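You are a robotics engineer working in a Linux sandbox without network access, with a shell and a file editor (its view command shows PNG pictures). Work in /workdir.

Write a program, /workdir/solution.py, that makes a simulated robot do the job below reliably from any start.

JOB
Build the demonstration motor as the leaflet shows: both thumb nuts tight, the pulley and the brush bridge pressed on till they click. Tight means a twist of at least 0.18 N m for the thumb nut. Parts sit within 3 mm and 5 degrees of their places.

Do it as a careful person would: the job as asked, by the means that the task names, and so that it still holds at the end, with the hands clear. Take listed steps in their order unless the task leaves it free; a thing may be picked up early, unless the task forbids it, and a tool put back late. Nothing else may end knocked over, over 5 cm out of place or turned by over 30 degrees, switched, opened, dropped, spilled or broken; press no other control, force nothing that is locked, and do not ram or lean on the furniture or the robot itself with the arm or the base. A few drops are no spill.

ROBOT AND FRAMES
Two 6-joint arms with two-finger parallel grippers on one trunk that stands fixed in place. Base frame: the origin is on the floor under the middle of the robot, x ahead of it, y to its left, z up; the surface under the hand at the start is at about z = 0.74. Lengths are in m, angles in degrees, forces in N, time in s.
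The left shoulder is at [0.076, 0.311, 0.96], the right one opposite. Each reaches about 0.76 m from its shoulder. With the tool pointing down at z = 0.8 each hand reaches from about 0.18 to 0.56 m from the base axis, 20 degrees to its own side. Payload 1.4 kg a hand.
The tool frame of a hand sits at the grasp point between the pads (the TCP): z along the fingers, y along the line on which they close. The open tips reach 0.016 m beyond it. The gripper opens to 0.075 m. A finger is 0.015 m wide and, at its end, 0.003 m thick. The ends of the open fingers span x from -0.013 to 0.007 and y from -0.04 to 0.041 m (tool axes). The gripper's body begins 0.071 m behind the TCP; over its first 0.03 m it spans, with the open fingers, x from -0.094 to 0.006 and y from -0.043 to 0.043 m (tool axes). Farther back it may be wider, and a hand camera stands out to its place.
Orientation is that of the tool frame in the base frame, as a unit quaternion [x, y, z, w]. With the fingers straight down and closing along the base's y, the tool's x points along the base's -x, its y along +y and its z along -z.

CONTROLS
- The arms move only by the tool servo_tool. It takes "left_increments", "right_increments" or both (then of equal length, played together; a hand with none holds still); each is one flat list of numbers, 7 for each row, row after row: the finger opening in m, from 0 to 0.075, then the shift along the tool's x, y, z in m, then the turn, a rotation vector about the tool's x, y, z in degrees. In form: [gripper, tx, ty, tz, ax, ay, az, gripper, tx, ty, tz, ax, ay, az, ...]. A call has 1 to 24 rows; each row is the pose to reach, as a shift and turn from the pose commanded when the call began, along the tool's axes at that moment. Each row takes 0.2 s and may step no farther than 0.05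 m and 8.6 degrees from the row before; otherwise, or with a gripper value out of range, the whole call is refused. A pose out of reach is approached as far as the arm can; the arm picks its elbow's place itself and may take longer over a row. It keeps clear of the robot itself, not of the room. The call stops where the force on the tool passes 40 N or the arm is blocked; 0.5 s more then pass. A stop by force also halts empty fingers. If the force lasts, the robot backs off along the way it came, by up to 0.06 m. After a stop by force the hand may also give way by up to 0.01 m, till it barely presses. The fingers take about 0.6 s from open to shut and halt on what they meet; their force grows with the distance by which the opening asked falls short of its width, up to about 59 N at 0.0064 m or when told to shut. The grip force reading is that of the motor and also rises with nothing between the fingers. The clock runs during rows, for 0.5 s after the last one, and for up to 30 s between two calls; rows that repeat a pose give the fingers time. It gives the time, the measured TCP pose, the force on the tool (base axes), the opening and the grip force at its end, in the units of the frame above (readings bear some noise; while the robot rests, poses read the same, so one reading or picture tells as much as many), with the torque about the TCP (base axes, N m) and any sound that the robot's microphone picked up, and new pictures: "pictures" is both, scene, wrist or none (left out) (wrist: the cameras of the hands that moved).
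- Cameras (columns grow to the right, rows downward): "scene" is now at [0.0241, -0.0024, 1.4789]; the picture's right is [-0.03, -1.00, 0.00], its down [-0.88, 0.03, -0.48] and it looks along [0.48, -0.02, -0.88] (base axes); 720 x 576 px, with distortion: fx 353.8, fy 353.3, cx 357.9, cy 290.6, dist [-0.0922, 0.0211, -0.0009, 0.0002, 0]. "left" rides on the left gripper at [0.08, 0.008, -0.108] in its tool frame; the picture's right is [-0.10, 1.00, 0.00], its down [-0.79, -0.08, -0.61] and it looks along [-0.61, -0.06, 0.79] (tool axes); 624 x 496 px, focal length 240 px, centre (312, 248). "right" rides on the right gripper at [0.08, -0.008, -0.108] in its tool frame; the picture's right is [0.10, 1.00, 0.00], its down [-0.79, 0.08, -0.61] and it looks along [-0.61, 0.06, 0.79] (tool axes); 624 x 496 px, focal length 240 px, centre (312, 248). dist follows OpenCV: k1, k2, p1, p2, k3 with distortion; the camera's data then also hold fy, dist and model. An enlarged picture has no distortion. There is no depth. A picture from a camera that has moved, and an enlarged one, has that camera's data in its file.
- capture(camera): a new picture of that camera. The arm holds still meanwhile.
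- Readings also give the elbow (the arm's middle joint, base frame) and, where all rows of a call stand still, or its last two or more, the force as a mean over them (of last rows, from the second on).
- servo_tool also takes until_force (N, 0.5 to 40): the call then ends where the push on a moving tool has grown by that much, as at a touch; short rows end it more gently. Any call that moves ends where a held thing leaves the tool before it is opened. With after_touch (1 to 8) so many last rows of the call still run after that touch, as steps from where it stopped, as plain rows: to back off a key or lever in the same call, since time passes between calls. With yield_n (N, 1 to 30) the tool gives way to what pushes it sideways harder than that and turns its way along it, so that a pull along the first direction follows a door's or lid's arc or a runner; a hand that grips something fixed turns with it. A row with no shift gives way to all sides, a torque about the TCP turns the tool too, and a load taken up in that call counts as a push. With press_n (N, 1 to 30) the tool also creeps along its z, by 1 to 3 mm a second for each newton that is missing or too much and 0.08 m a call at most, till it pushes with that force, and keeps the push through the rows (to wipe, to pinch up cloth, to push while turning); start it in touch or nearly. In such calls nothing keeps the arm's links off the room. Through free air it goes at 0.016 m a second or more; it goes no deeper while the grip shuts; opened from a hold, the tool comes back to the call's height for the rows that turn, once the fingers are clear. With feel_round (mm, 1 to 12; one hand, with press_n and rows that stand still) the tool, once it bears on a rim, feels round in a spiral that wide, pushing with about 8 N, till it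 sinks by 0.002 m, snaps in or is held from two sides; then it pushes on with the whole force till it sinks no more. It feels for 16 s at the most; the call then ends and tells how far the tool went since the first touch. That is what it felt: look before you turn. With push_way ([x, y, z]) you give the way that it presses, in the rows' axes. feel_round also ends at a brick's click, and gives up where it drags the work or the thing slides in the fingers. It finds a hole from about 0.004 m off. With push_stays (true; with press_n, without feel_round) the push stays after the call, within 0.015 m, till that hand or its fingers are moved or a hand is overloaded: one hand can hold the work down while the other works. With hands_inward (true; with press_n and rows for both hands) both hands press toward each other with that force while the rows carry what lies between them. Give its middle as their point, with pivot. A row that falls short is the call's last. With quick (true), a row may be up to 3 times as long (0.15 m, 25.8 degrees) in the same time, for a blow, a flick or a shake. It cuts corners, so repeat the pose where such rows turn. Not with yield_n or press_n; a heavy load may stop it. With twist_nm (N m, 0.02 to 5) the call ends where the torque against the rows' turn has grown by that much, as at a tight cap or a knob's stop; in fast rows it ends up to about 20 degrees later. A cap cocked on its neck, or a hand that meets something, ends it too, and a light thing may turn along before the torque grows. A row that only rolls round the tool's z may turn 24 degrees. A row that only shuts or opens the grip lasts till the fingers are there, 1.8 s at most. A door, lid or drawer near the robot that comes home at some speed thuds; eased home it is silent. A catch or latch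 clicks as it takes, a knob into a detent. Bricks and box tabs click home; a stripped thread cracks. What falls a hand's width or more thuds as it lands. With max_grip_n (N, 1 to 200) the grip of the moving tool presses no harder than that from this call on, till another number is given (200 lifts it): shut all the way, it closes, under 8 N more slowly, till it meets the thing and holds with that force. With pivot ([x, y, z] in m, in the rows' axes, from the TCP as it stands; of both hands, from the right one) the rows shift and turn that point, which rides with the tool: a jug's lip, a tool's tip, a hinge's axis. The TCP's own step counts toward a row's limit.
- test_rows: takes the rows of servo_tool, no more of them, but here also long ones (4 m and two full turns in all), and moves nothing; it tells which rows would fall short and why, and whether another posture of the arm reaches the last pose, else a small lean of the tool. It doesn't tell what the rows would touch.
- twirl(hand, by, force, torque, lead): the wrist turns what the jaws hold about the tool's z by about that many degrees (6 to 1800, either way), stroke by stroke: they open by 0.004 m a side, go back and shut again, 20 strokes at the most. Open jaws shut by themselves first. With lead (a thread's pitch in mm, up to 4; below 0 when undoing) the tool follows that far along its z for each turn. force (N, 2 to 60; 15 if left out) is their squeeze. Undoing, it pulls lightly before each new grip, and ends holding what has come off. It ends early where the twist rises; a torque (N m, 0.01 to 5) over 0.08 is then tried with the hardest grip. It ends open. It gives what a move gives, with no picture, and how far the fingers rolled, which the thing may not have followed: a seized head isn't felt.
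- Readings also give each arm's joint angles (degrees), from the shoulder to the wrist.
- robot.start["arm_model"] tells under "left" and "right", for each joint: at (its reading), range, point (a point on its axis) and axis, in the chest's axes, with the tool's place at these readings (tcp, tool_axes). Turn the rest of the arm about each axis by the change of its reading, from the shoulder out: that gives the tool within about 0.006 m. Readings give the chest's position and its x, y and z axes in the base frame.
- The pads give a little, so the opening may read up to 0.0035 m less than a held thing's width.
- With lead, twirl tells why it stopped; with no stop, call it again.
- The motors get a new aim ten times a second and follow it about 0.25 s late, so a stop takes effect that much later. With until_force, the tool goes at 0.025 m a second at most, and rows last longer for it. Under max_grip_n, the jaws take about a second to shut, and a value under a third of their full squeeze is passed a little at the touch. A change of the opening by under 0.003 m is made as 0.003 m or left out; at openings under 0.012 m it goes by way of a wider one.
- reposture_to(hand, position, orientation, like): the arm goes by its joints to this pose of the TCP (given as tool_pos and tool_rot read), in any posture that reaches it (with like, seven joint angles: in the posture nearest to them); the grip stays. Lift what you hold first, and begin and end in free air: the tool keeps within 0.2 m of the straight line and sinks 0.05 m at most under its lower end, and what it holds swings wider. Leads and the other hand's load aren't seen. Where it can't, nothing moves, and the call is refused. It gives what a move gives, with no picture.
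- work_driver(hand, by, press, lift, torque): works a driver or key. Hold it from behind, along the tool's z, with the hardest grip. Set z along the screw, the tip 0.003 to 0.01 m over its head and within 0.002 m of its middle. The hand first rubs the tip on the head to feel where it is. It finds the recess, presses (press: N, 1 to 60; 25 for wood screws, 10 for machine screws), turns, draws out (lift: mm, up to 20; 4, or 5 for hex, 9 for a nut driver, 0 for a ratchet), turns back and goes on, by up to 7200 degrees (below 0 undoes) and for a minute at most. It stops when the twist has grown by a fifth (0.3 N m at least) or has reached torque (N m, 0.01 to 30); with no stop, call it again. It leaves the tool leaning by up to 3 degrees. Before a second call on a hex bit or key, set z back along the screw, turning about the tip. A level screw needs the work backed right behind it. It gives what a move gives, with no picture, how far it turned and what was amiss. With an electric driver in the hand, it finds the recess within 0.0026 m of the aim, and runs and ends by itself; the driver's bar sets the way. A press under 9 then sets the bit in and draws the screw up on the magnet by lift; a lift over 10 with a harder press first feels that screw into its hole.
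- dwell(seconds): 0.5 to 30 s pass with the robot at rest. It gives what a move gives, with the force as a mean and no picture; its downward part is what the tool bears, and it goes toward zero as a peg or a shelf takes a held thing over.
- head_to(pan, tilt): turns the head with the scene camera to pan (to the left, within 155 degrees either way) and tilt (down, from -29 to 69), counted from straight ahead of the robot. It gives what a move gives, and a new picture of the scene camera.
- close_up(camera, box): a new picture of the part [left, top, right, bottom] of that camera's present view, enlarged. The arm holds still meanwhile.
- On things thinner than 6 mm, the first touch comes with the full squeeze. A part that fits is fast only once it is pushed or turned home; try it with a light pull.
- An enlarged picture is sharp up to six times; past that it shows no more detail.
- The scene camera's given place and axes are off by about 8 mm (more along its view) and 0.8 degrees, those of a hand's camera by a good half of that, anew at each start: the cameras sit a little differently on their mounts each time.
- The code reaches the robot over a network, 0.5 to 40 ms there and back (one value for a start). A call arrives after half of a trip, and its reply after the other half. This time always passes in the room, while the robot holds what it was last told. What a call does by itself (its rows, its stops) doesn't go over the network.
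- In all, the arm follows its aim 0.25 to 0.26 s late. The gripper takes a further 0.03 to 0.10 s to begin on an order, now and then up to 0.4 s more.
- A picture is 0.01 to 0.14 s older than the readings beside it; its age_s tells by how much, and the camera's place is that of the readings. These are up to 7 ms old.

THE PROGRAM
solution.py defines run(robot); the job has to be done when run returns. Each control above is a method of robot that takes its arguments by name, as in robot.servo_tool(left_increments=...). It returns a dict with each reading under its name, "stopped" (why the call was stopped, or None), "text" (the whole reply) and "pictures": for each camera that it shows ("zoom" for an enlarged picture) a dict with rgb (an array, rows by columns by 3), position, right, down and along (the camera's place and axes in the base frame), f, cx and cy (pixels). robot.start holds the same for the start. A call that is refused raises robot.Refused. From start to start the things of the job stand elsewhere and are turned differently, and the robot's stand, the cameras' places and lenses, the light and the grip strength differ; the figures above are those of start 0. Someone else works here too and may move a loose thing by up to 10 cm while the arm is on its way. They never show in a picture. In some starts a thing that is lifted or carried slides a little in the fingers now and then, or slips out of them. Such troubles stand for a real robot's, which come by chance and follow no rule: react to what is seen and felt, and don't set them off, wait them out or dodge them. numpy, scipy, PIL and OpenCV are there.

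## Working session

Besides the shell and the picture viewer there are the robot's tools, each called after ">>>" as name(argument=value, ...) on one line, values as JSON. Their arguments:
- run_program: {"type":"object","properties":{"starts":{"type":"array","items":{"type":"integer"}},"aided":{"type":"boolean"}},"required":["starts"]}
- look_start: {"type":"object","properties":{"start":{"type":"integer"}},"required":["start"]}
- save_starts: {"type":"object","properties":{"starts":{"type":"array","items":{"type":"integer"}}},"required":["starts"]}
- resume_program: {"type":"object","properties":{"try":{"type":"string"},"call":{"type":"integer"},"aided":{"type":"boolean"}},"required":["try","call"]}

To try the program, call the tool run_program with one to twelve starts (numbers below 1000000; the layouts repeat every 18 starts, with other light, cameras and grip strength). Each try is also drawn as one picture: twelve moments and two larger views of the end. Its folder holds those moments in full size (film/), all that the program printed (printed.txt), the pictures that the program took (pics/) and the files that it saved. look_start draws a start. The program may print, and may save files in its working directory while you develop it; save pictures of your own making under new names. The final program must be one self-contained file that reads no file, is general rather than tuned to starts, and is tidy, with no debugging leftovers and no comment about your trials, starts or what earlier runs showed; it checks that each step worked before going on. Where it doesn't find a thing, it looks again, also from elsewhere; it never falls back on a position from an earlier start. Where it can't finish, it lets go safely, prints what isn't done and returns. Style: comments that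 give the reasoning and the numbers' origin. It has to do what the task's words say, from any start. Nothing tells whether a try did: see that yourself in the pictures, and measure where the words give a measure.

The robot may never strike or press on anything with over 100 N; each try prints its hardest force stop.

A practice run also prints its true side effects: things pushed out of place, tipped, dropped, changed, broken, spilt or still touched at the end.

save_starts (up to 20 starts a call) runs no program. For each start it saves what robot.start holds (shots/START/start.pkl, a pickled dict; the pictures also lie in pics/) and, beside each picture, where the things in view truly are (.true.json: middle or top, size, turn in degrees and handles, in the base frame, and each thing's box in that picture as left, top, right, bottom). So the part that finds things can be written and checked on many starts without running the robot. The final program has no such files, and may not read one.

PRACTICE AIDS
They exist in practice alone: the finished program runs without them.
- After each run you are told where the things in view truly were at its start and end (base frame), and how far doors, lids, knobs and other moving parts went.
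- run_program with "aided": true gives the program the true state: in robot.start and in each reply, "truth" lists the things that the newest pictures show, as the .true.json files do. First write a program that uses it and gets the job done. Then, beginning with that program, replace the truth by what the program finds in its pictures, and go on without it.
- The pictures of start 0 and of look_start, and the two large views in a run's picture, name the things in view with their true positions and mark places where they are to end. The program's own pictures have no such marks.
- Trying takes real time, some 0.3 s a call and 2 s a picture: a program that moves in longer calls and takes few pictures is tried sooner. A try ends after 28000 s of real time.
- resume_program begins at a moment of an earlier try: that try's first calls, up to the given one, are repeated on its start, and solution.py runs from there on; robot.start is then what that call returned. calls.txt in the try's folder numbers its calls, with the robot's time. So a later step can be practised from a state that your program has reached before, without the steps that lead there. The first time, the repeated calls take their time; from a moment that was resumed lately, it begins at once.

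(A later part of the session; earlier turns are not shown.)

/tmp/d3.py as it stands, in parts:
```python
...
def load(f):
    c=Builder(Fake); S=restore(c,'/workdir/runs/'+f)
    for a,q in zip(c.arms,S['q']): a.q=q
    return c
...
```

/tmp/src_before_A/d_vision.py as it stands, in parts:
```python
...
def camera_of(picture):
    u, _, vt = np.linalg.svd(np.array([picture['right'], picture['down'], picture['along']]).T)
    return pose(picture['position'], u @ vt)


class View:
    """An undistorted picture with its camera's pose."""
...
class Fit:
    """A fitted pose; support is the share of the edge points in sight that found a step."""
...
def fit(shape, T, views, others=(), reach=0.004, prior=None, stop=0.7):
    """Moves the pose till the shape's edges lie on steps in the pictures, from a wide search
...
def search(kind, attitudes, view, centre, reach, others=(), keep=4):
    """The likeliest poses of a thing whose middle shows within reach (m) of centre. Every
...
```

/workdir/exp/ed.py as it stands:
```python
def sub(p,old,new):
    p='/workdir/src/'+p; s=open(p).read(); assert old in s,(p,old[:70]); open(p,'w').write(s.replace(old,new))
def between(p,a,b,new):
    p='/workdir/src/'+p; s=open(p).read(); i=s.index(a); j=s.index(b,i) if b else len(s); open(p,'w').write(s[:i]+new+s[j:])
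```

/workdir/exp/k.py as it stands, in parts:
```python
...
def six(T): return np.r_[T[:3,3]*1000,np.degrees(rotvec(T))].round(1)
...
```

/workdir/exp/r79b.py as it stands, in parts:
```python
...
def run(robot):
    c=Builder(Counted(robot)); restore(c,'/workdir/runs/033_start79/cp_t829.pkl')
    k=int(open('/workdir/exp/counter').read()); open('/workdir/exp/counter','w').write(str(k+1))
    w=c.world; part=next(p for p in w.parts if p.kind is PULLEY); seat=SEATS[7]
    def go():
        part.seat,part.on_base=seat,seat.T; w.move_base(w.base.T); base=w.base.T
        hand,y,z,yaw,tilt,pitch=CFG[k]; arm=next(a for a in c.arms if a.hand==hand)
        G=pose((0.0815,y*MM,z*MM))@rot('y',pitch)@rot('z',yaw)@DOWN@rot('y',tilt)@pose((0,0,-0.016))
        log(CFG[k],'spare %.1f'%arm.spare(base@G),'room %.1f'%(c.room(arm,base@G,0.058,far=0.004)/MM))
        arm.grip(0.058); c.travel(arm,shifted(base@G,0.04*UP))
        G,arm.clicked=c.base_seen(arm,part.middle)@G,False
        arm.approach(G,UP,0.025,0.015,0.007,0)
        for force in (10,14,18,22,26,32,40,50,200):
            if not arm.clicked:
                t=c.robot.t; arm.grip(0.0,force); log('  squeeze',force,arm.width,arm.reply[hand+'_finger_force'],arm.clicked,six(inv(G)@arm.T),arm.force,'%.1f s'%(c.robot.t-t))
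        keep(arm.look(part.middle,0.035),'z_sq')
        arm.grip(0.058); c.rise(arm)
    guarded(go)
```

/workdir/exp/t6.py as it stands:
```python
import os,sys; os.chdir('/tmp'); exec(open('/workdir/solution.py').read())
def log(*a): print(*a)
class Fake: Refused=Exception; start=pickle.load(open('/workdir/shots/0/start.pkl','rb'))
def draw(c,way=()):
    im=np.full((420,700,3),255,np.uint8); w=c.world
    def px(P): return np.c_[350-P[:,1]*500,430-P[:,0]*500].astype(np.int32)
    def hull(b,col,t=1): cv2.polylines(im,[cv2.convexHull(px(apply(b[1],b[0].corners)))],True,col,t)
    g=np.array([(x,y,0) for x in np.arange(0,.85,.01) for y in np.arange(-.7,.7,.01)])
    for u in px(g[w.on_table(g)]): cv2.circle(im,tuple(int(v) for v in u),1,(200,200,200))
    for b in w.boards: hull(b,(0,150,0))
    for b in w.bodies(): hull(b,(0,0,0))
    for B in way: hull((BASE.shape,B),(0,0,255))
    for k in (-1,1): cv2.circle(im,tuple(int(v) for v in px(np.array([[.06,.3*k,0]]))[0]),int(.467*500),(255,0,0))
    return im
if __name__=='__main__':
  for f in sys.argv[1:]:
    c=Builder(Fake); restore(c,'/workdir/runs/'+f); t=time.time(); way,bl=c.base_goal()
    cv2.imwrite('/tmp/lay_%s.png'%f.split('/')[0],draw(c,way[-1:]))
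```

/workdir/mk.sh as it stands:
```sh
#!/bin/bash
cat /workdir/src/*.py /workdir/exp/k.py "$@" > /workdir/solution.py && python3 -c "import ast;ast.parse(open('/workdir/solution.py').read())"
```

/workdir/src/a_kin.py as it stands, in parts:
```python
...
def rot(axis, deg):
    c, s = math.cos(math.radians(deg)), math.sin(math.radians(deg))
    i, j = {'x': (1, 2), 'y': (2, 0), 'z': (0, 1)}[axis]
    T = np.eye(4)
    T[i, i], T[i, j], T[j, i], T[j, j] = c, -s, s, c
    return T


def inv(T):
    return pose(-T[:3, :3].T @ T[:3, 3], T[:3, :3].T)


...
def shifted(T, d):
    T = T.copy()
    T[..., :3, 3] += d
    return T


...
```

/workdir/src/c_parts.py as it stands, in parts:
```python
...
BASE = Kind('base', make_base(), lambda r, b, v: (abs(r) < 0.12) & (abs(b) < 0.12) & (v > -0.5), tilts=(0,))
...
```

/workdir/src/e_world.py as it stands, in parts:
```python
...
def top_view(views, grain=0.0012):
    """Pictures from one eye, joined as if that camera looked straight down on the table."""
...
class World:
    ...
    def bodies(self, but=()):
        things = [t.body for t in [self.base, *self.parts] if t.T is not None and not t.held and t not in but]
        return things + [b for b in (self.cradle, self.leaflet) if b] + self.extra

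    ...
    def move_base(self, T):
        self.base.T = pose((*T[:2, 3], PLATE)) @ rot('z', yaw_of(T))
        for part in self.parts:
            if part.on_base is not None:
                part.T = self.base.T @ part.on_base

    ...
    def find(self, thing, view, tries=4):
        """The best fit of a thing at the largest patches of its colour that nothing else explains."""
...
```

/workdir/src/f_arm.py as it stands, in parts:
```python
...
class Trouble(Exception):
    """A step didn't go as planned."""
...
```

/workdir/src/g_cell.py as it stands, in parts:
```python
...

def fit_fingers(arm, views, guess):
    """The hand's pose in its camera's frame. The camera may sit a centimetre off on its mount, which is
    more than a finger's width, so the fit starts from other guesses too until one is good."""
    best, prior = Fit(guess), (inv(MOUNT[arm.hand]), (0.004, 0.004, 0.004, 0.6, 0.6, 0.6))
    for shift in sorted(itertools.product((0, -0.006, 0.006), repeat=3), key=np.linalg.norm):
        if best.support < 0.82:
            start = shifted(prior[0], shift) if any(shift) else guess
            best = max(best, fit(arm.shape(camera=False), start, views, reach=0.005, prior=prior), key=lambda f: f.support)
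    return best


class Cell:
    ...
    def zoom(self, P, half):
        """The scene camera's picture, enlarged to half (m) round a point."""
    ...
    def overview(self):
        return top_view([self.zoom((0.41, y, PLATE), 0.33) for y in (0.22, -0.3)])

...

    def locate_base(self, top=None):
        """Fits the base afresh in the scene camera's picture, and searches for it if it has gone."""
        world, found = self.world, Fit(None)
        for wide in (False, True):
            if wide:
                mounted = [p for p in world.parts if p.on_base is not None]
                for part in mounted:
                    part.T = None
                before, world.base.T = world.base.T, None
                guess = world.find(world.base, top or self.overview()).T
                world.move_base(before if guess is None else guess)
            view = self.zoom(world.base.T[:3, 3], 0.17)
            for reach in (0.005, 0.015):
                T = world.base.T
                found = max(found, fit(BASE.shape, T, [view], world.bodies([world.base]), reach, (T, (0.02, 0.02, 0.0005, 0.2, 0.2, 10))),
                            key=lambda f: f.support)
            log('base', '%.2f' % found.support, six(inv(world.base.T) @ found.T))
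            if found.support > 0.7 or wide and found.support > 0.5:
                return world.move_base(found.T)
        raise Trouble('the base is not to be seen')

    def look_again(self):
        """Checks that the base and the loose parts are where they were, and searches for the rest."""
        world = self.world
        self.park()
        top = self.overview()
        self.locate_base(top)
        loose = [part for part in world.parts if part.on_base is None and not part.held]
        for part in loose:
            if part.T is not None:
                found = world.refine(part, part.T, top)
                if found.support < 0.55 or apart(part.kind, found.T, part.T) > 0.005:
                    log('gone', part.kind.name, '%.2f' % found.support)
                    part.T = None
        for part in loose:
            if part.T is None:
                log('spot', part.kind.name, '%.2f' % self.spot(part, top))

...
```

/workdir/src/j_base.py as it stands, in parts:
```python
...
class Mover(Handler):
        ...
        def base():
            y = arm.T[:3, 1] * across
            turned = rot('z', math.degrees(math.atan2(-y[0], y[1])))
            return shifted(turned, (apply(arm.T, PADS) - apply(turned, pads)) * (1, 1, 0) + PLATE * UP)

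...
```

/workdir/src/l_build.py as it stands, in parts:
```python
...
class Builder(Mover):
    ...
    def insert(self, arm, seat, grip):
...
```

```bash
cd /workdir; cat src/e_world.py; ls runs/033_start79/pics | tail -12
```

```text
# ---------------------------------------------------------------- what lies on the table

class Thing:
    """A thing with its pose; T is None while it isn't known where it is. on_base: its pose in the
    base's frame, if it is on there. seat: the place that it has been put in. top: the way that its
    upper face pointed when it was last seen or let go of."""

    def __init__(self, kind):
        self.kind, self.T, self.on_base, self.seat = kind, None, None, None
        self.held, self.fastened, self.top = False, False, UP

    @property
    def middle(self):
        return apply(self.T, self.kind.middle)

    @property
    def body(self):
        return self.kind.shape, self.T


def top_view(views, grain=0.0012):
    """Pictures from one eye, joined as if that camera looked straight down on the table."""
    eye = views[0].eye
    size = (int(1.4 / grain), int(0.7 / grain))         # y from 0.65 to -0.75, x from 0.82 to 0.12
    f = (eye[2] - TABLE) / grain
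    top = View({'rgb': np.zeros((*size[::-1], 3), np.uint8), 'f': f, 'cx': (0.65 - eye[1]) / grain, 'cy': (0.82 - eye[0]) / grain},
               pose(eye, np.array([(0, -1, 0), (-1, 0, 0), (0, 0, -1)]).T), views[0].white)
    rays = top.ray(np.dstack(np.meshgrid(np.arange(size[0]), np.arange(size[1]))))
    best = np.full(size[::-1], -1e9)
    for view in views:
        uv = view.project(eye + rays).astype(np.float32)
        inner = np.minimum(uv, view.size - 1 - uv).min(2)
        use = (inner > best) & (inner > 0)
        top.rgb[use], best[use] = cv2.remap(view.rgb, uv, None, cv2.INTER_CUBIC)[use], inner[use]
    return top


def polygon(mask):
    return cv2.approxPolyDP(cv2.convexHull(cv2.findNonZero(mask.astype(np.uint8))), 4, True)[:, 0]


def lies_flat(kind, T, within=3.0):
    up = np.abs(T[2, :3])
    return (max(up[2], math.hypot(up[0], up[1])) if kind.round else up.max()) > math.cos(math.radians(within))


class World:
    def __init__(self):
        self.base = Thing(BASE)
        # Tall things come first, since they may hide the low ones.
        self.parts = [Thing(k) for k in (ARMATURE, RED, BLUE, POST, POST, BRIDGE, PULLEY, BAR, BAR, NUT, NUT)]
        self.table, self.walls, self.boards, self.cradle, self.leaflet = None, [], [], None, None
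        self.extra = []                                 # the hand, while its camera's picture is searched

    def bodies(self, but=()):
        things = [t.body for t in [self.base, *self.parts] if t.T is not None and not t.held and t not in but]
        return things + [b for b in (self.cradle, self.leaflet) if b] + self.extra

    def put(self, part, T):
        # The two faces of a bar or a pulley look alike: the upper one is its top, and on edge, the one that was.
        if part.kind in (BAR, PULLEY) and T[:3, 2] @ (UP if abs(T[2, 2]) > 0.6 else part.top + 0.3 * UP) < 0:
            T = T @ twins(part.kind)[2]
        part.T, part.top = T, T[:3, 2]
        if part.kind is ARMATURE and self.cradle is None and abs(T[2, 3] - BOARD - 0.030) < 0.002:
            along = unit(T[:3, 2] * (1, 1, 0))
            self.cradle = CRADLE, pose(T[:3, 3], np.array([-UP, np.cross(along, -UP), along]).T)

    def room(self, body, but=(), far=0.03, graze=0.0):
        """The least gap (m), up to far, between a (shape, pose) pair and everything else. The
        table and the boards count as graze lower, since a fingertip may brush them."""
        P = apply(body[1], body[0].corners)
        low, high = P.min(0) - far, P.max(0) + far
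        least = min(far, P[:, 2].min() - TABLE + graze, *(-(P[:, :2] @ wall[:2] + wall[2]).max() for wall in self.walls))
        for other in self.bodies(but) + [(shape, shifted(T, -graze * UP)) for shape, T in self.boards]:
            Q = apply(other[1], other[0].corners)
            if np.all(Q.max(0) > low) and np.all(Q.min(0) < high):
                least = min(least, clearance(body, other, far))
        return least

    def move_base(self, T):
        self.base.T = pose((*T[:2, 3], PLATE)) @ rot('z', yaw_of(T))
        for part in self.parts:
            if part.on_base is not None:
                part.T = self.base.T @ part.on_base

    def ground(self, P, plate=True):
        """The height of the table, a board or the base's plate under these points."""
        z = np.full(len(P), TABLE)
        slabs = [(shape.corners.max(0), T, BOARD) for shape, T in self.boards]
        if plate and self.base.T is not None:
            slabs.append((BASE.high, self.base.T, PLATE))
        for half, T, height in slabs:
            z[np.all(np.abs(apply(inv(T), P)[:, :2]) < half[:2], axis=1)] = height
        return z

    def rested(self, kind, T, eye):
        """The pose, moved along the line of sight till the thing rests on what is under it: one
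        picture tells a thing's direction well, but its distance badly."""
        for _ in range(2):
            P, ray = apply(T, kind.shape.P), apply(T, kind.middle) - eye
            # Points within 2 mm of a board's edge may as well lie beside it.
            under = np.min([self.ground(P + d) for d in np.c_[circle(0.002, 4), np.zeros(4)]], axis=0)
            lift = (under - P[:, 2]).max()
            if kind is ARMATURE and abs(T[2, 2]) < 0.05 and under.max() == BOARD:
                lift = BOARD + 0.030 - T[2, 3]          # its axis in the cradle
            T = shifted(T, ray * lift / ray[2])
        return T

    def propped(self, thing, T):
        """Whether a board's edge or another thing is near enough to hold this one at a slant."""
        P = apply(T, thing.kind.shape.P[::3])
        under = [self.ground(P + d) for d in np.c_[circle(0.003, 4), np.zeros(4)]]
        return np.ptp(under) > 0 or any(depth_in(shape, apply(inv(S), P)).max() > -0.004 for shape, S in self.bodies([thing]))

    def refine(self, thing, T, view, reach=0.004, others=None):
        """Fits a thing that rests on the table. Only a hand's camera is near enough to tell its height."""
        kind, others = thing.kind, self.bodies([thing]) if others is None else others
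        close = np.linalg.norm(view.eye - T[:3, 3]) < 0.45
        for again in (False, True):
            if kind is not BASE and not (close and again):
                T = self.rested(kind, T, view.eye)
            found = fit(kind.shape, T, [view], others, reach, (T, (0.01, 0.01, 0.02 if kind is BASE else 0.005 if close else 0.002, 10, 10, 10)))
            T, reach = found.T, 0.002
            if found.support < 0.4 - 0.15 * close:
                break
        found = self.judge(kind, right_way_up(kind, found, view, others), view, others)
        if kind is not BASE and not close:
            found.T = self.rested(kind, found.T, view.eye)
        if not lies_flat(kind, T):
            found.support *= 0.97 if self.propped(thing, self.rested(kind, found.T, view.eye)) else 0.85
        return found

    @staticmethod
    def judge(kind, found, view, others):
        """Lowers a fit's support where little of the thing is in sight or its colour is wrong."""
        P = apply(found.T, kind.shape.filling)
        uv = view.project(P)
        seen = view.inside(uv) & ~hidden(view.eye, P, others)
        colour = view.smooth(1)[tuple(uv[seen].astype(int).T[::-1])]
        share = kind.paint(*tones(colour, view.white)).mean() if seen.any() else 0.0
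        close = np.linalg.norm(view.eye - found.T[:3, 3]) < 0.45    # from near by, gloss and the hand's shade change colours
        found.support *= min(1.0, (0.8 if close else 0.6) + share) * min(1.0, 0.4 + 1.5 * seen.mean())
        if kind is BASE:                                # red and blue on the right sides?
            uv = view.project(apply(found.T, [[(x * MM, k * (POCKET_Y + y) * MM, 0.011) for x in range(-10, 36, 5) for y in (-12, 12)]
                                              for k in (-1, 1)]))
            uv = np.clip(uv, 0, view.size - 1).astype(int)
            r, b, _ = tones(view.smooth(1)[uv[..., 1], uv[..., 0]], view.white)
            found.support *= 1.0 if (r - b)[0].mean() > (r - b)[1].mean() + 0.3 else 0.5
        return found

    def near(self, thing, view, centre, reach):
        """The best fit within reach of centre: lying flat, if that fits well, else in any attitude."""
        kind, others, best = thing.kind, self.bodies([thing]), Fit(None, -1)
        flat = np.abs(kind.attitudes[:, 2]).max(1) > 0.999
        for attitudes in (kind.attitudes[flat], kind.attitudes[~flat]):
            if len(attitudes) and best.support < 0.87:
                for T in search(kind, attitudes, view, centre, reach, others):
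                    best = max(best, self.refine(thing, T, view, 0.003 + 0.04 * kind.radius, others), key=lambda f: f.support)
        return best

    def find(self, thing, view, tries=4):
        """The best fit of a thing at the largest patches of its colour that nothing else explains."""
        kind = thing.kind
        height = PLATE + BASE.middle[2] if kind is BASE else BOARD + 0.5 * np.median(kind.size)
        px = view.f / np.linalg.norm(view.on_level(view.size / 2, height) - view.eye)
        # A part may lie on the base's plate, so only what stands on the plate is left out.
        known = [(shape, T) for shape, T in self.bodies([thing]) if shape is not BASE.shape or kind in (RED, BLUE, BAR)]
        free = self.table_mask(view, height) * (1 - cv2.dilate(covered(view, known), np.ones((3, 3))))

        def density(paint, width):
            patch = cv2.morphologyEx(paint(*view.tones()) * free, cv2.MORPH_OPEN, np.ones((max(2, int(width * px)),) * 2))
            return cv2.stackBlur(patch.astype(np.float32), (int(min(np.median(kind.size), 0.09) * px) * 2 + 1,) * 2)
        weight = density(kind.paint, 0.004)
        if kind is BASE:                                # white, with some red and some blue near
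            weight *= np.minimum(1, 40 * np.sqrt(np.abs(density(RED.paint, 0) * density(BLUE.paint, 0))))
        best = Fit(None)
        for _ in range(tries):
            _, most, _, uv = cv2.minMaxLoc(weight)
            if most < 0.08 or best.support > GOOD_FIT:
                break
            found = self.near(thing, view, view.on_level(uv, height), 0.006 + 0.4 * kind.radius)
            best = max(best, found, key=lambda f: f.support)
            cv2.circle(weight, uv, int(0.9 * kind.radius * px), 0, -1)
        return best

    def on_table(self, P, margin=0.0):
        return (P[..., :2] @ self.table[:, :2].T + self.table[:, 2]).max(-1) < -margin

    def table_mask(self, view, height):
        uv = np.dstack(np.meshgrid(*(np.arange(0, n, 4) + 1.5 for n in view.size)))
        mask = self.on_table(view.on_level(uv, height), 0.003) & (view.ray(uv)[..., 2] < 0)
        return cv2.resize(mask.astype(np.uint8), tuple(view.size), interpolation=cv2.INTER_NEAREST)

    def find_table(self, top):
        mask = cv2.morphologyEx(is_table(*top.tones()).astype(np.uint8), cv2.MORPH_OPEN, np.ones((7, 7)))
        _, labels, stats, _ = cv2.connectedComponentsWithStats(mask)
        large = np.flatnonzero(stats[1:, 4] > 0.1 * stats[1:, 4].max()) + 1
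        self.table = ConvexHull(top.on_level(polygon(np.isin(labels, large)), TABLE)[:, :2]).equations
        self.walls = self.table[self.table[:, 0] > -0.5]    # one may stand at any edge but the robot's

    def find_leaflet(self, top):
        """The leaflet is the white sheet that runs out of the far side of the top view."""
        self.leaflet = None
        mask = BASE.paint(*top.tones()) & (cv2.dilate(covered(top, self.bodies()), np.ones((7, 7))) == 0)
        mask &= self.table_mask(top, TABLE) > 0
        mask = cv2.morphologyEx(cv2.morphologyEx(mask.astype(np.uint8), cv2.MORPH_OPEN, np.ones((3, 3))), cv2.MORPH_CLOSE, np.ones((5, 5)))
        _, labels, stats, _ = cv2.connectedComponentsWithStats(mask)
        far = [i for i in range(1, len(stats)) if stats[i, 1] < 12 and stats[i, 4] > 500]
        if far:
            hull = top.on_level(polygon(np.isin(labels, far)), TABLE)
            a, b = max(zip(hull, np.roll(hull, 1, 0)), key=lambda ab: abs(ab[0][1] - ab[1][1]) * (ab[0][0] + ab[1][0] < 2 * hull[:, 0].max() - 0.01))
            sheet = Shape(20)                           # 0.42 m wide, 0.265 m tall, leaning back
            sheet.box(-4, 190, -218, 218, 0, 2)
            sheet.solid([(x, y, z) for y in (-218, 218) for x, z in ((-4, 0), (190, 0), (50, 270), (130, 270))])
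            self.leaflet = sheet.done(), pose((a + b) / 2) @ rot('z', wrap(math.degrees(math.atan2(*(b - a)[1::-1])) + 90, 180))

    def find_boards(self, top):
        tone = top.tones()
        plate = cv2.dilate(covered(top, [b for b in (self.base.body, self.leaflet) if b]), np.ones((7, 7)))
        self.boards = []
        for paint in (is_green_board, is_cream_board):
            mask = cv2.morphologyEx((paint(*tone) & (plate == 0)).astype(np.uint8), cv2.MORPH_OPEN, np.ones((5, 5)))
            count, labels, stats, middles = cv2.connectedComponentsWithStats(mask)
            patches = [i for i in range(1, count) if stats[i, 4] > 300 and self.on_table(top.on_level(middles[i], BOARD))]
            if patches:
                main = max(patches, key=lambda i: stats[i, 4])
                pieces = [i for i in patches if np.linalg.norm(middles[i] - middles[main]) < 150]
                P = top.on_level(np.argwhere(np.isin(labels, pieces))[:, ::-1], BOARD)[:, :2]
                middle, (a, b), angle = cv2.minAreaRect((P / MM).astype(np.float32))
                slab = Shape(10)
                slab.box(-a / 2 - 1.5, a / 2 + 1.5, -b / 2 - 1.5, b / 2 + 1.5, 0, 6)     # blur trims the patch
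                self.boards.append((slab.done(), pose((middle[0] * MM, middle[1] * MM, TABLE)) @ rot('z', angle)))


GOOD_FIT, FAIR_FIT = 0.78, 0.6      # right fits find 0.8 to 0.95 of their edges, wrong ones under 0.6


def right_way_up(kind, found, view, others):
    """A post's top has the brass of the bearing, and a magnet's letter stands nearer its top."""
    if kind is POST:
        spots = [(x, y, z) for x in (-9, 9) for y in (-5, 0, 5) for z in (46.5 if y == 0 else 50,)]
        spots += [(x, y, 53.5) for x in (-6, 0, 6) for y in (-5, 5)]
        def mark(r, b, v): return np.clip(-b, 0, 1)
    elif kind in (RED, BLUE):
        spots = [(x, y, z) for x in range(-10, 11, 2) for y in (-10, 10) for z in range(46, 59, 2)]
        def mark(r, b, v): return np.clip(1 - 2 * np.hypot(r, b), 0, 1)
    else:
        return found
    marks = []
    for T in (found.T, found.T @ pose(kind.middle) @ rot('x', 180) @ pose(-kind.middle)):
        P = apply(T, np.array(spots) * MM)
        uv = view.project(P)
        seen = view.inside(uv) & ~hidden(view.eye, P, [(kind.shape, T), *others], 0.0012)
        colour = view.smooth(1)[tuple(np.rint(uv[seen]).astype(int).T[::-1])]
        marks.append((mark(*tones(colour, view.white)).mean() if seen.any() else 0.12 * (kind is POST), T))
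    if marks[1][0] > marks[0][0] + 0.03:
        found.T = marks[1][1]
    return found


def plate_white(view, T):
    """The plate's colour, from spots of it that nothing stands on."""
    uv = view.project(apply(T, [(x * MM, y * MM, 0) for x in range(-115, 116, 10) for y in (-58, -40, 40, 58) if abs(x - 12) > 40]))
    uv = uv[view.inside(uv)].astype(int)
    colours = view.smooth(1)[uv[:, 1], uv[:, 0]]
    return np.median(colours[colours.min(1) >= np.median(colours.min(1))], axis=0)


def rough_white(view):
    """The brightest twelfth of the middle of a top view is plate and cream board."""
    h, w = view.rgb.shape[:2]
    colours = view.rgb[h // 4:3 * h // 4:3, w // 4:4 * w // 5:3].reshape(-1, 3).astype(np.float32)
    return np.median(colours[colours.min(1) > np.percentile(colours.min(1), 92)], axis=0)


def levelling(T, eye):
    """The correction of a camera's pose that puts the base, as it saw it, flat on the table."""
    tilt = pose(eye, level(T[:3, 2])) @ pose(-eye)
    return shifted(tilt, (0, 0, PLATE - (tilt @ T)[2, 3]))
963_zoom.json
963_zoom.png
964_zoom.json
964_zoom.png
965_zoom.json
965_zoom.png
966_zoom.json
966_zoom.png
967_zoom.json
967_zoom.png
968_zoom.json
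968_zoom.png
```

```bash
cd /workdir; cat src/d_vision.py; cat /tmp/d3.py
```

```text
# ---------------------------------------------------------------- fitting shapes to pictures

def camera_of(picture):
    u, _, vt = np.linalg.svd(np.array([picture['right'], picture['down'], picture['along']]).T)
    return pose(picture['position'], u @ vt)


class View:
    """An undistorted picture with its camera's pose."""

    def __init__(self, picture, T=None, white=None):
        self.picture, self.rgb, self.white = picture, np.asarray(picture['rgb']), white
        self.f, self.c = picture['f'], np.array([picture['cx'], picture['cy']]) - 0.5
        self.T = camera_of(picture) if T is None else T
        self.eye = self.T[:3, 3]
        self.size = np.array(self.rgb.shape[1::-1])
        self.blurred = {}

    def project(self, P):
        X = (np.asarray(P) - self.eye) @ self.T[:3, :3]
        return self.c + self.f * X[..., :2] / np.maximum(X[..., 2:], 1e-4)

    def ray(self, uv):
        uv = np.asarray(uv, float)
        return np.concatenate([(uv - self.c) / self.f, np.ones_like(uv[..., :1])], -1) @ self.T[:3, :3].T

    def on_level(self, uv, z):
        d = self.ray(uv)
        return self.eye + d * (z - self.eye[2]) / d[..., 2:]

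    def inside(self, uv, border=4):
        return np.all((uv > border) & (uv < self.size - 1 - border), axis=-1)

    def around(self, P, half, grain):
        """The picture within half (m) of a point, redrawn at grain (m) to the pixel."""
        zoom = (P - self.eye) @ self.T[:3, 2] / (self.f * grain)
        n = int(2 * half / grain)
        shift = n / 2 - zoom * self.project(P)
        source = self.rgb if zoom > 0.75 else self.smooth(0.4 / zoom)
        rgb = cv2.warpAffine(source, np.c_[zoom * np.eye(2), shift], (n, n), borderMode=cv2.BORDER_REPLICATE)
        cx, cy = zoom * self.c + shift + 0.5
        return View({'rgb': rgb, 'f': self.f * zoom, 'cx': cx, 'cy': cy}, self.T, self.white)

    def tones(self):
        if 'tones' not in self.blurred:
            self.blurred['tones'] = tones(self.smooth(1), np.float32(self.white))
        return self.blurred['tones']

    def smooth(self, sigma):
        sigma = round(sigma * 2) / 2
        if sigma not in self.blurred:
            self.blurred[sigma] = cv2.GaussianBlur(self.rgb.astype(np.float32), (0, 0), sigma)
        return self.blurred[sigma]


def outline(shape, T, eye):
    """Points and directions (base frame) of the edges that face the eye, and their indices."""
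    to_eye = apply(inv(T), eye) - shape.P
    to_eye /= np.linalg.norm(to_eye, axis=1, keepdims=True)
    a, b = (shape.N1 * to_eye).sum(1), (shape.N2 * to_eye).sum(1)
    keep = np.flatnonzero(np.where(shape.sharp, np.maximum(a, b) > 0.06, a * b < 0))
    P, D, both = shape.P[keep], shape.D[keep], shape.N1[keep] + shape.N2[keep]
    # A rounded edge shows where the sight line grazes it, or else at the middle of its arc.
    graze = np.cross(D, to_eye[keep])
    graze *= np.sign((graze * both).sum(1, keepdims=True))
    out = np.where((a * b < 0)[keep, None], graze, both)
    P = P + shape.bevel[keep, None] * (out / (np.linalg.norm(out, axis=1, keepdims=True) + 1e-9) - both)
    return apply(T, P), D @ T[:3, :3].T, keep


def normals(view, P, D):
    uv = view.project(P)
    t = view.project(P + 1e-4 * D) - uv
    t /= np.linalg.norm(t, axis=-1, keepdims=True) + 1e-12
    return uv, np.stack([-t[..., 1], t[..., 0]], -1)


def in_sight(shape, T, view, others=()):
    """The edge points that the picture can show: places, pixels, normals and indices."""
    P, D, index = outline(shape, T, view.eye)
    uv, n = normals(view, P, D)
    ok = view.inside(uv)
    ok[ok] = ~hidden(view.eye, apply(T, shape.P[index[ok]]), [(shape, T), *others])
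    return P[ok], uv[ok], n[ok], index[ok]


def steps_across(view, uv, n, reach):
    """Up to three steps in tone along each normal: their offsets (px) and how sure each is."""
    pitch = max(1.0, reach / 12)
    s = np.arange(-int(reach / pitch) - 2, int(reach / pitch) + 3) * pitch
    t = np.c_[n[:, 1], -n[:, 0]]
    image, profile = view.smooth(max(1.0, 0.7 * pitch)), 0
    for k in (-3, -1, 1, 3):
        grid = (uv[:, None] + s[:, None] * n[:, None] + k * math.sqrt(pitch) * t[:, None]).astype(np.float32)
        profile = profile + cv2.remap(image, grid, None, cv2.INTER_LINEAR, borderMode=cv2.BORDER_REPLICATE) / 4
    g = np.linalg.norm(profile[:, 2:] - profile[:, :-2], axis=2) / 2
    left, mid, right = g[:, :-2], g[:, 1:-1], g[:, 2:]
    peak = np.where((mid > left) & (mid >= right), mid, 0)
    where = s[2:-2] + pitch * 0.5 * (left - right) / np.minimum(left - 2 * mid + right, -1e-9) * (peak > 0)
    peak = peak / (profile[:, 2:-2].mean(2) + 24)       # as contrast, so dim light changes nothing
    best = np.argsort(-peak, axis=1)[:, :3]
    peak = np.take_along_axis(peak, best, 1)
    return np.take_along_axis(where, best, 1), peak ** 3 / (peak ** 3 + 0.028 ** 3)


class Fit:
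    """A fitted pose; support is the share of the edge points in sight that found a step."""

    def __init__(self, T, support=0.0, count=0, info=None):
        self.T, self.support, self.count, self.info = T, support, count, info


def fit(shape, T, views, others=(), reach=0.004, prior=None, stop=0.7):
    """Moves the pose till the shape's edges lie on steps in the pictures, from a wide search
    (reach, m) down to a narrow one. others: (shape, pose) pairs that may hide it.
    prior: (pose, 6 standard deviations: m along, then degrees about the base's axes)."""
    middle = shape.corners.mean(0)
    T0, spread = prior or (T, (0.02, 0.02, 0.02, 20, 20, 20))
    stiff = 1 / (np.array(spread) * np.r_[1, 1, 1, [np.pi / 180] * 3]) ** 2
    scale = [v.f / max(np.linalg.norm(apply(T, middle) - v.eye), 0.05) for v in views]
    width, last = reach, False
    while not last:
        last = width * max(scale) <= 4.5 * stop
        seen = []
        for view, px in zip(views, scale):
            P, uv, n, _ = in_sight(shape, T, view, others)
            if len(P) > 3:
                r = max(width * px, 3.0)
                seen.append((view, apply(inv(T), P), uv, n, *steps_across(view, uv, n, r), r))
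        if not seen:
            return Fit(T)
        for shrink in (0.5, 0.4, 0.3, 0.25):
            c = apply(T, middle)
            H = np.diag(stiff)
            g = stiff * np.r_[apply(T0, middle) - c, rotvec(T0[:3, :3] @ T[:3, :3].T)]
            found = count = 0
            for view, local, uv, n, offset, sure, r in seen:
                P = apply(T, local)
                X = (P - view.eye) @ view.T[:3, :3]
                miss = offset - ((view.project(P) - uv) * n).sum(1, keepdims=True)
                sigma = max(r * shrink, stop)
                w = sure * np.exp(-0.5 * (miss / sigma) ** 2)
                w /= w.sum(1, keepdims=True) + 0.15
                d = (np.c_[n, -(n * X[:, :2]).sum(1) / X[:, 2]] * (view.f / X[:, 2:])) @ view.T[:3, :3].T
                J = np.c_[d, np.cross(P - c, d)]
                # Neighbouring points err together, so each counts as a fraction of a measurement.
                H += 0.2 / sigma ** 2 * (J.T * w.sum(1)) @ J
                g += 0.2 / sigma ** 2 * J.T @ (w * miss).sum(1)
                found += (sure * np.exp(-0.5 * (miss / (2 * stop)) ** 2)).max(1).sum()
                count += len(P)
            x = np.linalg.solve(H, g)
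            T = pose(c + x[:3], turn(x[3:])) @ pose(-c) @ T
        width *= 0.55
    return Fit(T, found / count, count, H)


def edge_maps(view):
    """For each of 8 directions, how surely a step across it lies within a pixel or two."""
    image = view.smooth(0.5)
    gx, gy = (cv2.Sobel(image, -1, i, 1 - i, scale=1 / 8) / (image.mean(2, keepdims=True) + 24) for i in (1, 0))
    a, b = (gx * gx - gy * gy).sum(2), (2 * gx * gy).sum(2)
    maps = []
    for t in np.arange(8) * np.pi / 4:
        g = np.maximum(a * math.cos(t) + b * math.sin(t) - 0.6 * np.hypot(a, b), 0) / 0.4
        maps.append(cv2.GaussianBlur(cv2.dilate(g / (g + 0.05 ** 2), np.ones((2, 2))), (0, 0), 0.9))
    return np.array(maps, np.float32)


def tones(rgb, white):
    """Logarithms of red over green, of blue over green and of brightness, all against the white
    of the base's plate, so that the light's colour and strength drop out."""
    A = np.log((rgb / white + 0.03) / 1.03)
    return A[..., 0] - A[..., 1], A[..., 2] - A[..., 1], A.max(-1)


def covered(view, things):
    """The pixels that the solids of these (shape, pose) pairs cover."""
    mask = np.zeros(view.size[::-1], np.uint8)
    for shape, T in things:
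        for _, corners in shape.solids:
            uv = np.clip(view.project(apply(T, corners)), -9000, 9000)
            cv2.fillConvexPoly(mask, cv2.convexHull(np.rint(uv).astype(np.int32)), 1)
    return mask


def search(kind, attitudes, view, centre, reach, others=(), keep=4):
    """The likeliest poses of a thing whose middle shows within reach (m) of centre. Every
    attitude is slid over the picture and scored by the steps under its edges and the colour
    within it; what the others hide counts neither way."""
    shape, grain = kind.shape, max(0.0008, kind.radius / 50)
    n = int(reach / grain / 2) + 1
    v = view.around(centre, 1.4 * kind.radius + (2 * n + 4) * grain, grain)
    painted = kind.paint(*v.tones()).astype(np.float32)
    maps = np.concatenate([edge_maps(v), cv2.GaussianBlur(painted, (0, 0), 1)[None]])
    maps[:, (covered(v, others) > 0) & (painted == 0)] = 0.3
    slides = np.lib.stride_tricks.sliding_window_view(maps, (4 * n + 1, 4 * n + 1), axis=(1, 2))[..., ::2, ::2]

    def cells(P):
        uv = v.project(centre + (P - kind.middle) @ attitudes.transpose(0, 2, 1))
        return uv, np.clip(np.rint(uv - 2 * n).astype(int), 0, slides.shape[1] - 1)
    some = np.random.default_rng(0).permutation(len(shape.P))[:max(160, 100000 // len(attitudes))]
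    to_eye = unit(v.eye - centre) @ attitudes
    a, b = to_eye @ shape.N1[some].T, to_eye @ shape.N2[some].T
    shown = np.where(shape.sharp[some], np.maximum(a, b) > 0.1, a * b < 0)
    weight = np.where(a * b < 0, 1.0, 0.5).astype(np.float32)      # outlines show better than folds
    uv, cell = cells(shape.P[some])
    t = cells(shape.P[some] + 1e-4 * shape.D[some])[0] - uv
    way = np.rint(np.arctan2(t[..., 0], -t[..., 1]) * 8 / np.pi).astype(int) % 8
    within = cells(shape.filling[:25])[1]
    found = []
    for i in range(len(attitudes)):
        k = shown[i] & shape.exposed(to_eye[i])[some]
        score = weight[i, k] @ slides[way[i, k], cell[i, k, 1], cell[i, k, 0]].reshape(-1, (2 * n + 1) ** 2)
        score *= 0.3 + slides[8, within[i, :, 1], within[i, :, 0]].sum(0).ravel() / 25
        row, col = divmod(score.argmax(), 2 * n + 1)
        found.append((score.max() / (weight[i, k].sum() + 1) ** 0.8, i, 2 * (col - n), 2 * (row - n)))
    poses = []
    for _, i, du, dv in sorted(found, reverse=True)[:40 * keep]:
        T = pose(v.on_level(v.project(centre) + (du, dv), centre[2]), attitudes[i]) @ pose(-kind.middle)
        if all(apart(kind, T, other) > 0.25 * kind.radius for other in poses):
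            poses.append(T)
            if len(poses) == keep:
                break
    return poses


def apart(kind, A, B):
    """How far (m) two poses of a part lie apart, not counting the turns that don't show."""
    if kind.round:
        ends = kind.middle + np.outer((-1, 1), UP) * kind.radius
        a, b = apply(A, ends), apply(B, ends)
        return min(np.linalg.norm(a - c, axis=1).max() for c in (b, b[::-1])[:1 + kind.flips])
    a = apply(A, kind.shape.corners)
    return min(np.linalg.norm(a - apply(B @ S, kind.shape.corners), axis=1).max()
               for S in twins(kind)[:1 if kind is BASE else 4])


def twins(kind):
    """The half turns after which a part looks as before."""
    axes = 'zxy' if kind.flips else 'z'
    return [np.eye(4)] + [pose(kind.middle) @ rot(axis, 180) @ pose(-kind.middle) for axis in axes]
import sys,json; sys.argv=sys.argv[:1]; __name__='x'; exec(open('/workdir/exp/t6.py').read())
def show(plan): print(plan and ('%.1f'%plan[0],[(a.arm.hand[0],g.hold.lean,round(g.hold.width/MM),round(float(g.cost),1),round(float(h.cost),1)) for a,g,b,h in plan[1]]))
def load(f):
    c=Builder(Fake); S=restore(c,'/workdir/runs/'+f)
    for a,q in zip(c.arms,S['q']): a.q=q
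    return c
if len(sys.argv)<2 and __file__=='/tmp/d3.py':
  c=load('026_start32/cp_8.pkl')
  part=c.world.parts[2]; plan=c.plan(part,SEATS[9]); here,take,_,leave=plan[1][0]; arm=here.arm
  T=shifted(take.T,0.05*way_out(take.T)); q=arm.joints_for(T); arm.width=take.opening; t=time.time(); print(len(c.route(arm,q)),time.time()-t)
  c=load('026_start39/cp_5.pkl'); part=[p for p in c.world.parts if p.kind is NUT and not p.seat][0]; print(six(part.T))
  for R in (np.eye(4),rot('x',180)):
    part.T=pose((0.29,0.132,0.7535))@R@pose(-NUT.middle); show(c.plan(part,SEATS[6]))
  c=load('026_start33/cp_8.pkl'); part=c.world.parts[2]
  for R in (rot('x',90),rot('x',-90)):
    part.T=pose((0.592,0.042,0.750))@rot('z',117)@R@pose(-BLUE.middle); show(c.plan(part,SEATS[9])); show(c.plan(part))
    for a in c.arms:
      s=Site(c,a,part,part.T); print([(h.lean,round(float(x),1),s.grip(i) and round(s.grip(i).cost,1)) for i,(h,x) in enumerate(zip(s.holds,s.costs.copy())) if x<99])
```

```bash
cd /workdir; cat > /tmp/w1.py <<'EOF'
__file__='x'; exec(open('/tmp/d3.py').read())
c=load('033_start79/cp_t829.pkl'); w=c.world
def pic(n):
    d=json.load(open('/workdir/runs/033_start79/pics/%d_zoom.json'%n)); d['rgb']=cv2.imread('/workdir/runs/033_start79/pics/%d_zoom.png'%n)[:,:,::-1].copy()
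    return d
for n in range(961,969):
    d=json.load(open('/workdir/runs/033_start79/pics/%d_zoom.json'%n)); print(n,{k:d[k] for k in d if k in('f','focal_px','cx','cy')}, list(d))
views=[View(p,c.levelled@camera_of(p),c.white) for p in (pic(965),pic(966))]
top=top_view(views); cv2.imwrite('/tmp/top.png',top.rgb[:,:,::-1])
for p in w.parts:
    if p.on_base is not None: p.T=None
w.base.T=None
f=w.find(w.base,top); print(f.support, f.T is not None and six(f.T))
EOF
python3 /tmp/w1.py
```

```text
961 {'f': 674.0, 'cx': 556.5, 'cy': 264.8} ['position', 'right', 'down', 'along', 'f', 'cx', 'cy', 'age_s']
962 {'f': 670.7, 'cx': 103.2, 'cy': 265.9} ['position', 'right', 'down', 'along', 'f', 'cx', 'cy', 'age_s']
963 {'f': 1346.5, 'cx': 319.1, 'cy': 194.2} ['position', 'right', 'down', 'along', 'f', 'cx', 'cy', 'age_s']
964 {'f': 1346.5, 'cx': 319.1, 'cy': 194.2} ['position', 'right', 'down', 'along', 'f', 'cx', 'cy', 'age_s']
965 {'f': 674.0, 'cx': 556.5, 'cy': 264.8} ['position', 'right', 'down', 'along', 'f', 'cx', 'cy', 'age_s']
966 {'f': 670.7, 'cx': 103.2, 'cy': 265.9} ['position', 'right', 'down', 'along', 'f', 'cx', 'cy', 'age_s']
967 {'f': 1346.5, 'cx': 319.1, 'cy': 194.2} ['position', 'right', 'down', 'along', 'f', 'cx', 'cy', 'age_s']
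968 {'f': 1346.5, 'cx': 319.1, 'cy': 194.2} ['position', 'right', 'down', 'along', 'f', 'cx', 'cy', 'age_s']
0.0 False
```

View /tmp/top.png

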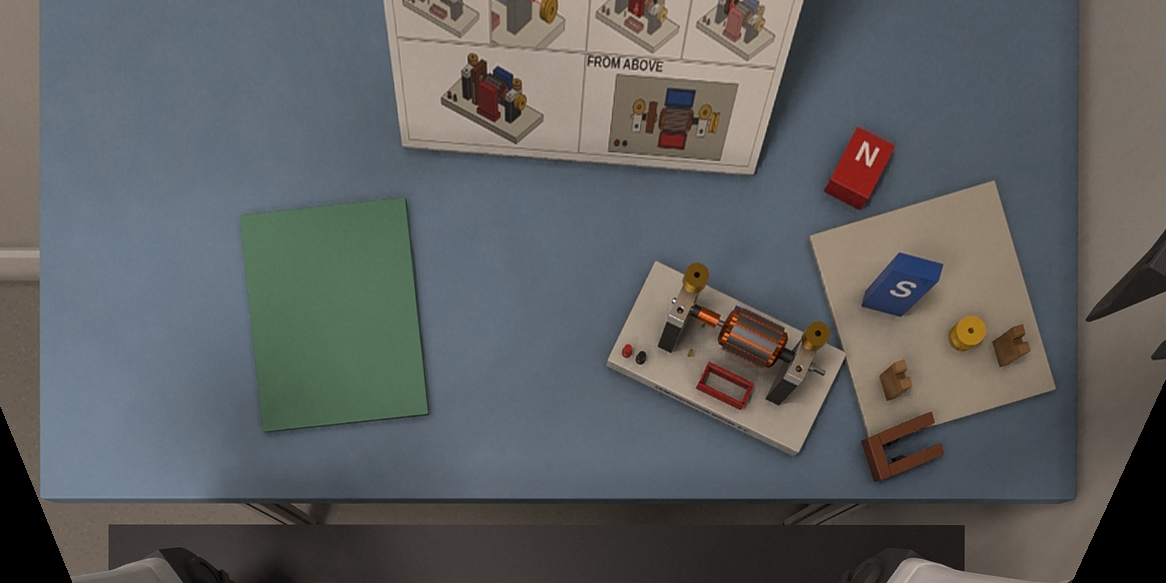

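```bash
cd /workdir; cat > /tmp/e1.py <<'EOF'
import sys; sys.path.insert(0,'/workdir/exp')
from ed import *
between('g_cell.py','    def locate_base(self, top=None):','    def look_again(self):','''    def search_base(self, top):
        """Seeks the base by its edges alone within 0.2 m of where it stood: parts on it may hide its colours."""
        world, best = self.world, Fit(self.world.base.T)
        mounted = [part for part in world.parts if part.on_base is not None]
        others = world.bodies([world.base, *mounted])
        for T in search(BASE, BASE.attitudes, top, world.base.middle, 0.2, others, 8):
            riders = [(part.kind.shape, T @ part.on_base) for part in mounted]
            best = max(best, fit(BASE.shape, T, [top], others + riders, 0.012, (T, ON_TABLE)), key=lambda f: f.support)
        return best.T

    def locate_base(self, top=None):
        """Fits the base afresh in the scene camera's picture, and searches for it if it has gone."""
        world, found = self.world, Fit(self.world.base.T)
        for wide in (False, True):
            if wide:
                world.move_base(self.search_base(top or self.overview()))
            view = self.zoom(world.base.T[:3, 3], 0.17)
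            for reach in (0.005, 0.015):
                found = max(found, fit(BASE.shape, world.base.T, [view], world.bodies([world.base]), reach, (world.base.T, ON_TABLE)),
                            key=lambda f: f.support)
            log('base', '%.2f' % found.support, six(inv(world.base.T) @ found.T))
            world.move_base(found.T)
            if found.support > (0.5 if wide else 0.7):
                return
        raise Trouble('the base is not to be seen')

''')
sub('g_cell.py','''def fit_fingers(arm''','''ON_TABLE = 0.02, 0.02, 0.0005, 0.2, 0.2, 10             # how far a fit may shift (m) and turn (degrees) the base


def fit_fingers(arm''')
EOF
python3 /tmp/e1.py; ./mk.sh; cat > /tmp/w1.py <<'EOF'
__file__='x'; exec(open('/tmp/d3.py').read())
import glob,re
def pic(run,n):
    d=json.load(open('/workdir/runs/%s/pics/%03d_zoom.json'%(run,n))); d['rgb']=cv2.imread('/workdir/runs/%s/pics/%03d_zoom.png'%(run,n))[:,:,::-1].copy()
    return d
rng=np.random.default_rng(1)
cases=[('033_start79','cp_t829.pkl',965)]
for f in sorted(glob.glob('/workdir/runs/033_start*/cp_t*.pkl')):
    run=f.split('/')[-2]; n=int(re.search(r'cp_t(\d+)',f).group(1))
    for k in range(n,n-16,-1):
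        try:
            a,b=pic(run,k),pic(run,k+1)
            if a['f']<760 and b['f']<760 and a['position'][2]>1.3 and a['cx']>b['cx']: cases.append((run,f.split('/')[-1],k)); break
        except Exception as e: pass
for run,cp,n in cases:
    c=load(run+'/'+cp); w=c.world
    top=top_view([View(p,c.levelled@camera_of(p),c.white) for p in (pic(run,n),pic(run,n+1))])
    true=w.base.T
    if n!=965:
        a=rng.uniform(0,6.28); w.move_base(shifted(true,0.1*np.array([math.cos(a),math.sin(a),0]))@rot('z',rng.uniform(-40,40)))
    t=time.time(); T=c.search_base(top); w.move_base(T)
    print(run,cp,sum(p.on_base is not None for p in w.parts),six(inv(true)@T),'%.2f'%fit(BASE.shape,T,[top],w.bodies([w.base]),0.004).support,'%.1f s'%(time.time()-t))
EOF
python3 /tmp/w1.py
```

```text
033_start79 cp_t829.pkl 7 [157.3 105.3  -0.    0.2   0.1   6.1] 0.90 0.3 s
```

```bash
cd /workdir; ls runs/033_start*/cp_t*.pkl | head -30; ls runs/033_start55/pics | head -20; ls runs/033_start55/pics | wc -l; python3 - <<'EOF'
import json,glob
for r in sorted(glob.glob('/workdir/runs/033_start*')):
    L=[]
    for f in sorted(glob.glob(r+'/pics/*_zoom.json')):
        d=json.load(open(f))
        if d['position'][2]>1.3 and d['f']<800: L.append(int(f.split('/')[-1].split('_')[0]))
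    print(r[-11:],L,[x.split('_t')[-1][:-4] for x in glob.glob(r+'/cp_t*.pkl')])
EOF
```

```text
runs/033_start46/cp_t190.pkl
runs/033_start46/cp_t854.pkl
runs/033_start46/cp_t86.pkl
runs/033_start48/cp_t247.pkl
runs/033_start48/cp_t566.pkl
runs/033_start48/cp_t844.pkl
runs/033_start48/cp_t945.pkl
runs/033_start52/cp_t285.pkl
runs/033_start55/cp_t368.pkl
runs/033_start56/cp_t267.pkl
runs/033_start56/cp_t802.pkl
runs/033_start59/cp_t666.pkl
runs/033_start63/cp_t1180.pkl
runs/033_start63/cp_t258.pkl
runs/033_start63/cp_t663.pkl
runs/033_start63/cp_t905.pkl
runs/033_start67/cp_t861.pkl
runs/033_start79/cp_t172.pkl
runs/033_start79/cp_t503.pkl
runs/033_start79/cp_t829.pkl
000_left.json
000_left.png
000_right.json
000_right.png
000_scene.json
000_scene.png
006_scene.json
006_scene.png
007_zoom.json
007_zoom.png
008_zoom.json
008_zoom.png
009_zoom.json
009_zoom.png
010_zoom.json
010_zoom.png
011_zoom.json
011_zoom.png
012_zoom.json
012_zoom.png
362
033_start46 [7, 8, 10, 11, 101, 102, 217, 218, 909, 910] ['854', '190', '86']
033_start48 [7, 8, 10, 11, 1003, 1004, 280, 281, 614, 615, 900, 901] ['844', '945', '247', '566']
033_start52 [7, 8, 10, 11, 321, 322] ['285']
033_start54 [7, 8, 10, 11] []
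033_start55 [7, 8, 10, 11, 407, 408] ['368']
033_start56 [7, 8, 10, 11, 300, 301, 857, 858] ['802', '267']
033_start59 [7, 8, 10, 11, 718, 719] ['666']
033_start60 [7, 8, 10, 11] []
033_start63 [7, 8, 10, 11, 1242, 1243, 291, 292, 715, 716, 734, 735, 752, 753, 963, 964] ['663', '258', '905', '1180']
033_start67 [7, 8, 10, 11, 917, 918] ['861']
033_start68 [7, 8, 10, 11] []
033_start79 [7, 8, 10, 11, 199, 200, 551, 552, 888, 889, 949, 950, 953, 954, 957, 958, 961, 962, 965, 966] ['829', '503', '172']
```

```bash
cd /workdir; python3 - <<'EOF'
s=open('/tmp/w1.py').read()
s=s.replace("for k in range(n,n-16,-1):","for k in range(n,n+70):")
open('/tmp/w1.py','w').write(s)
EOF
python3 /tmp/w1.py
```

```text
033_start79 cp_t829.pkl 7 [157.3 105.3  -0.    0.2   0.1   6.1] 0.90 0.3 s
033_start46 cp_t190.pkl 1 [ 0.1 -0.2 -0.2  0.   0.   0. ] 0.82 0.4 s
033_start46 cp_t854.pkl 10 [  4.8 -11.4  -0.2  -0.    0.1  -6.4] 0.51 0.3 s
033_start46 cp_t86.pkl 0 [ 0.2 -0.2 -0.1  0.1  0.   0.1] 0.84 0.4 s
033_start48 cp_t247.pkl 1 [ 0.2 -0.2 -0.3  0.1 -0.   0. ] 0.90 0.4 s
033_start48 cp_t566.pkl 6 [ 0.3 -0.3 -0.3  0.   0.   0. ] 0.88 0.4 s
033_start48 cp_t844.pkl 8 [ 0.2 -0.2 -0.3  0.   0.   0.1] 0.88 0.5 s
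033_start48 cp_t945.pkl 9 [ -0.4  -5.   -0.2  -0.1  -0.1 179.9] 0.52 0.3 s
033_start52 cp_t285.pkl 4 [-0.   0.3 -0.  -0.  -0.  -0.1] 0.90 0.4 s
033_start55 cp_t368.pkl 5 [-0.2  0.   0.1  0.  -0.2 -0.1] 0.87 0.4 s
033_start56 cp_t267.pkl 3 [-0.3 -0.3 -0.1  0.1 -0.  -0.1] 0.80 0.5 s
033_start56 cp_t802.pkl 10 [-0.3 -0.1 -0.   0.  -0.   0. ] 0.84 0.3 s
033_start59 cp_t666.pkl 8 [-0.3 -0.1 -0.   0.  -0.  -0.1] 0.85 0.3 s
033_start63 cp_t1180.pkl 10 [ 2.5 -4.8  0.1  0.   0.  -2.9] 0.64 0.3 s
033_start63 cp_t258.pkl 3 [ 0.1 -0.3 -0.1  0.   0.  -0. ] 0.83 0.3 s
033_start63 cp_t663.pkl 8 [ 0.  -0.4 -0.2  0.   0.   0. ] 0.85 0.3 s
033_start63 cp_t905.pkl 10 [ -2.2 -18.2   0.   -0.1  -0.    6. ] 0.52 0.3 s
033_start67 cp_t861.pkl 10 [ 0.  -0.2 -0.2  0.   0.   0. ] 0.79 0.3 s
033_start79 cp_t172.pkl 1 [ 0.3 -0.2 -0.1  0.1 -0.1 -0. ] 0.86 0.3 s
033_start79 cp_t503.pkl 6 [ 0.4 -0.2 -0.1  0.   0.1  0. ] 0.86 0.3 s
033_start79 cp_t829.pkl 7 [ 0.4 -0.2 -0.1  0.   0.   0.1] 0.87 0.5 s
```

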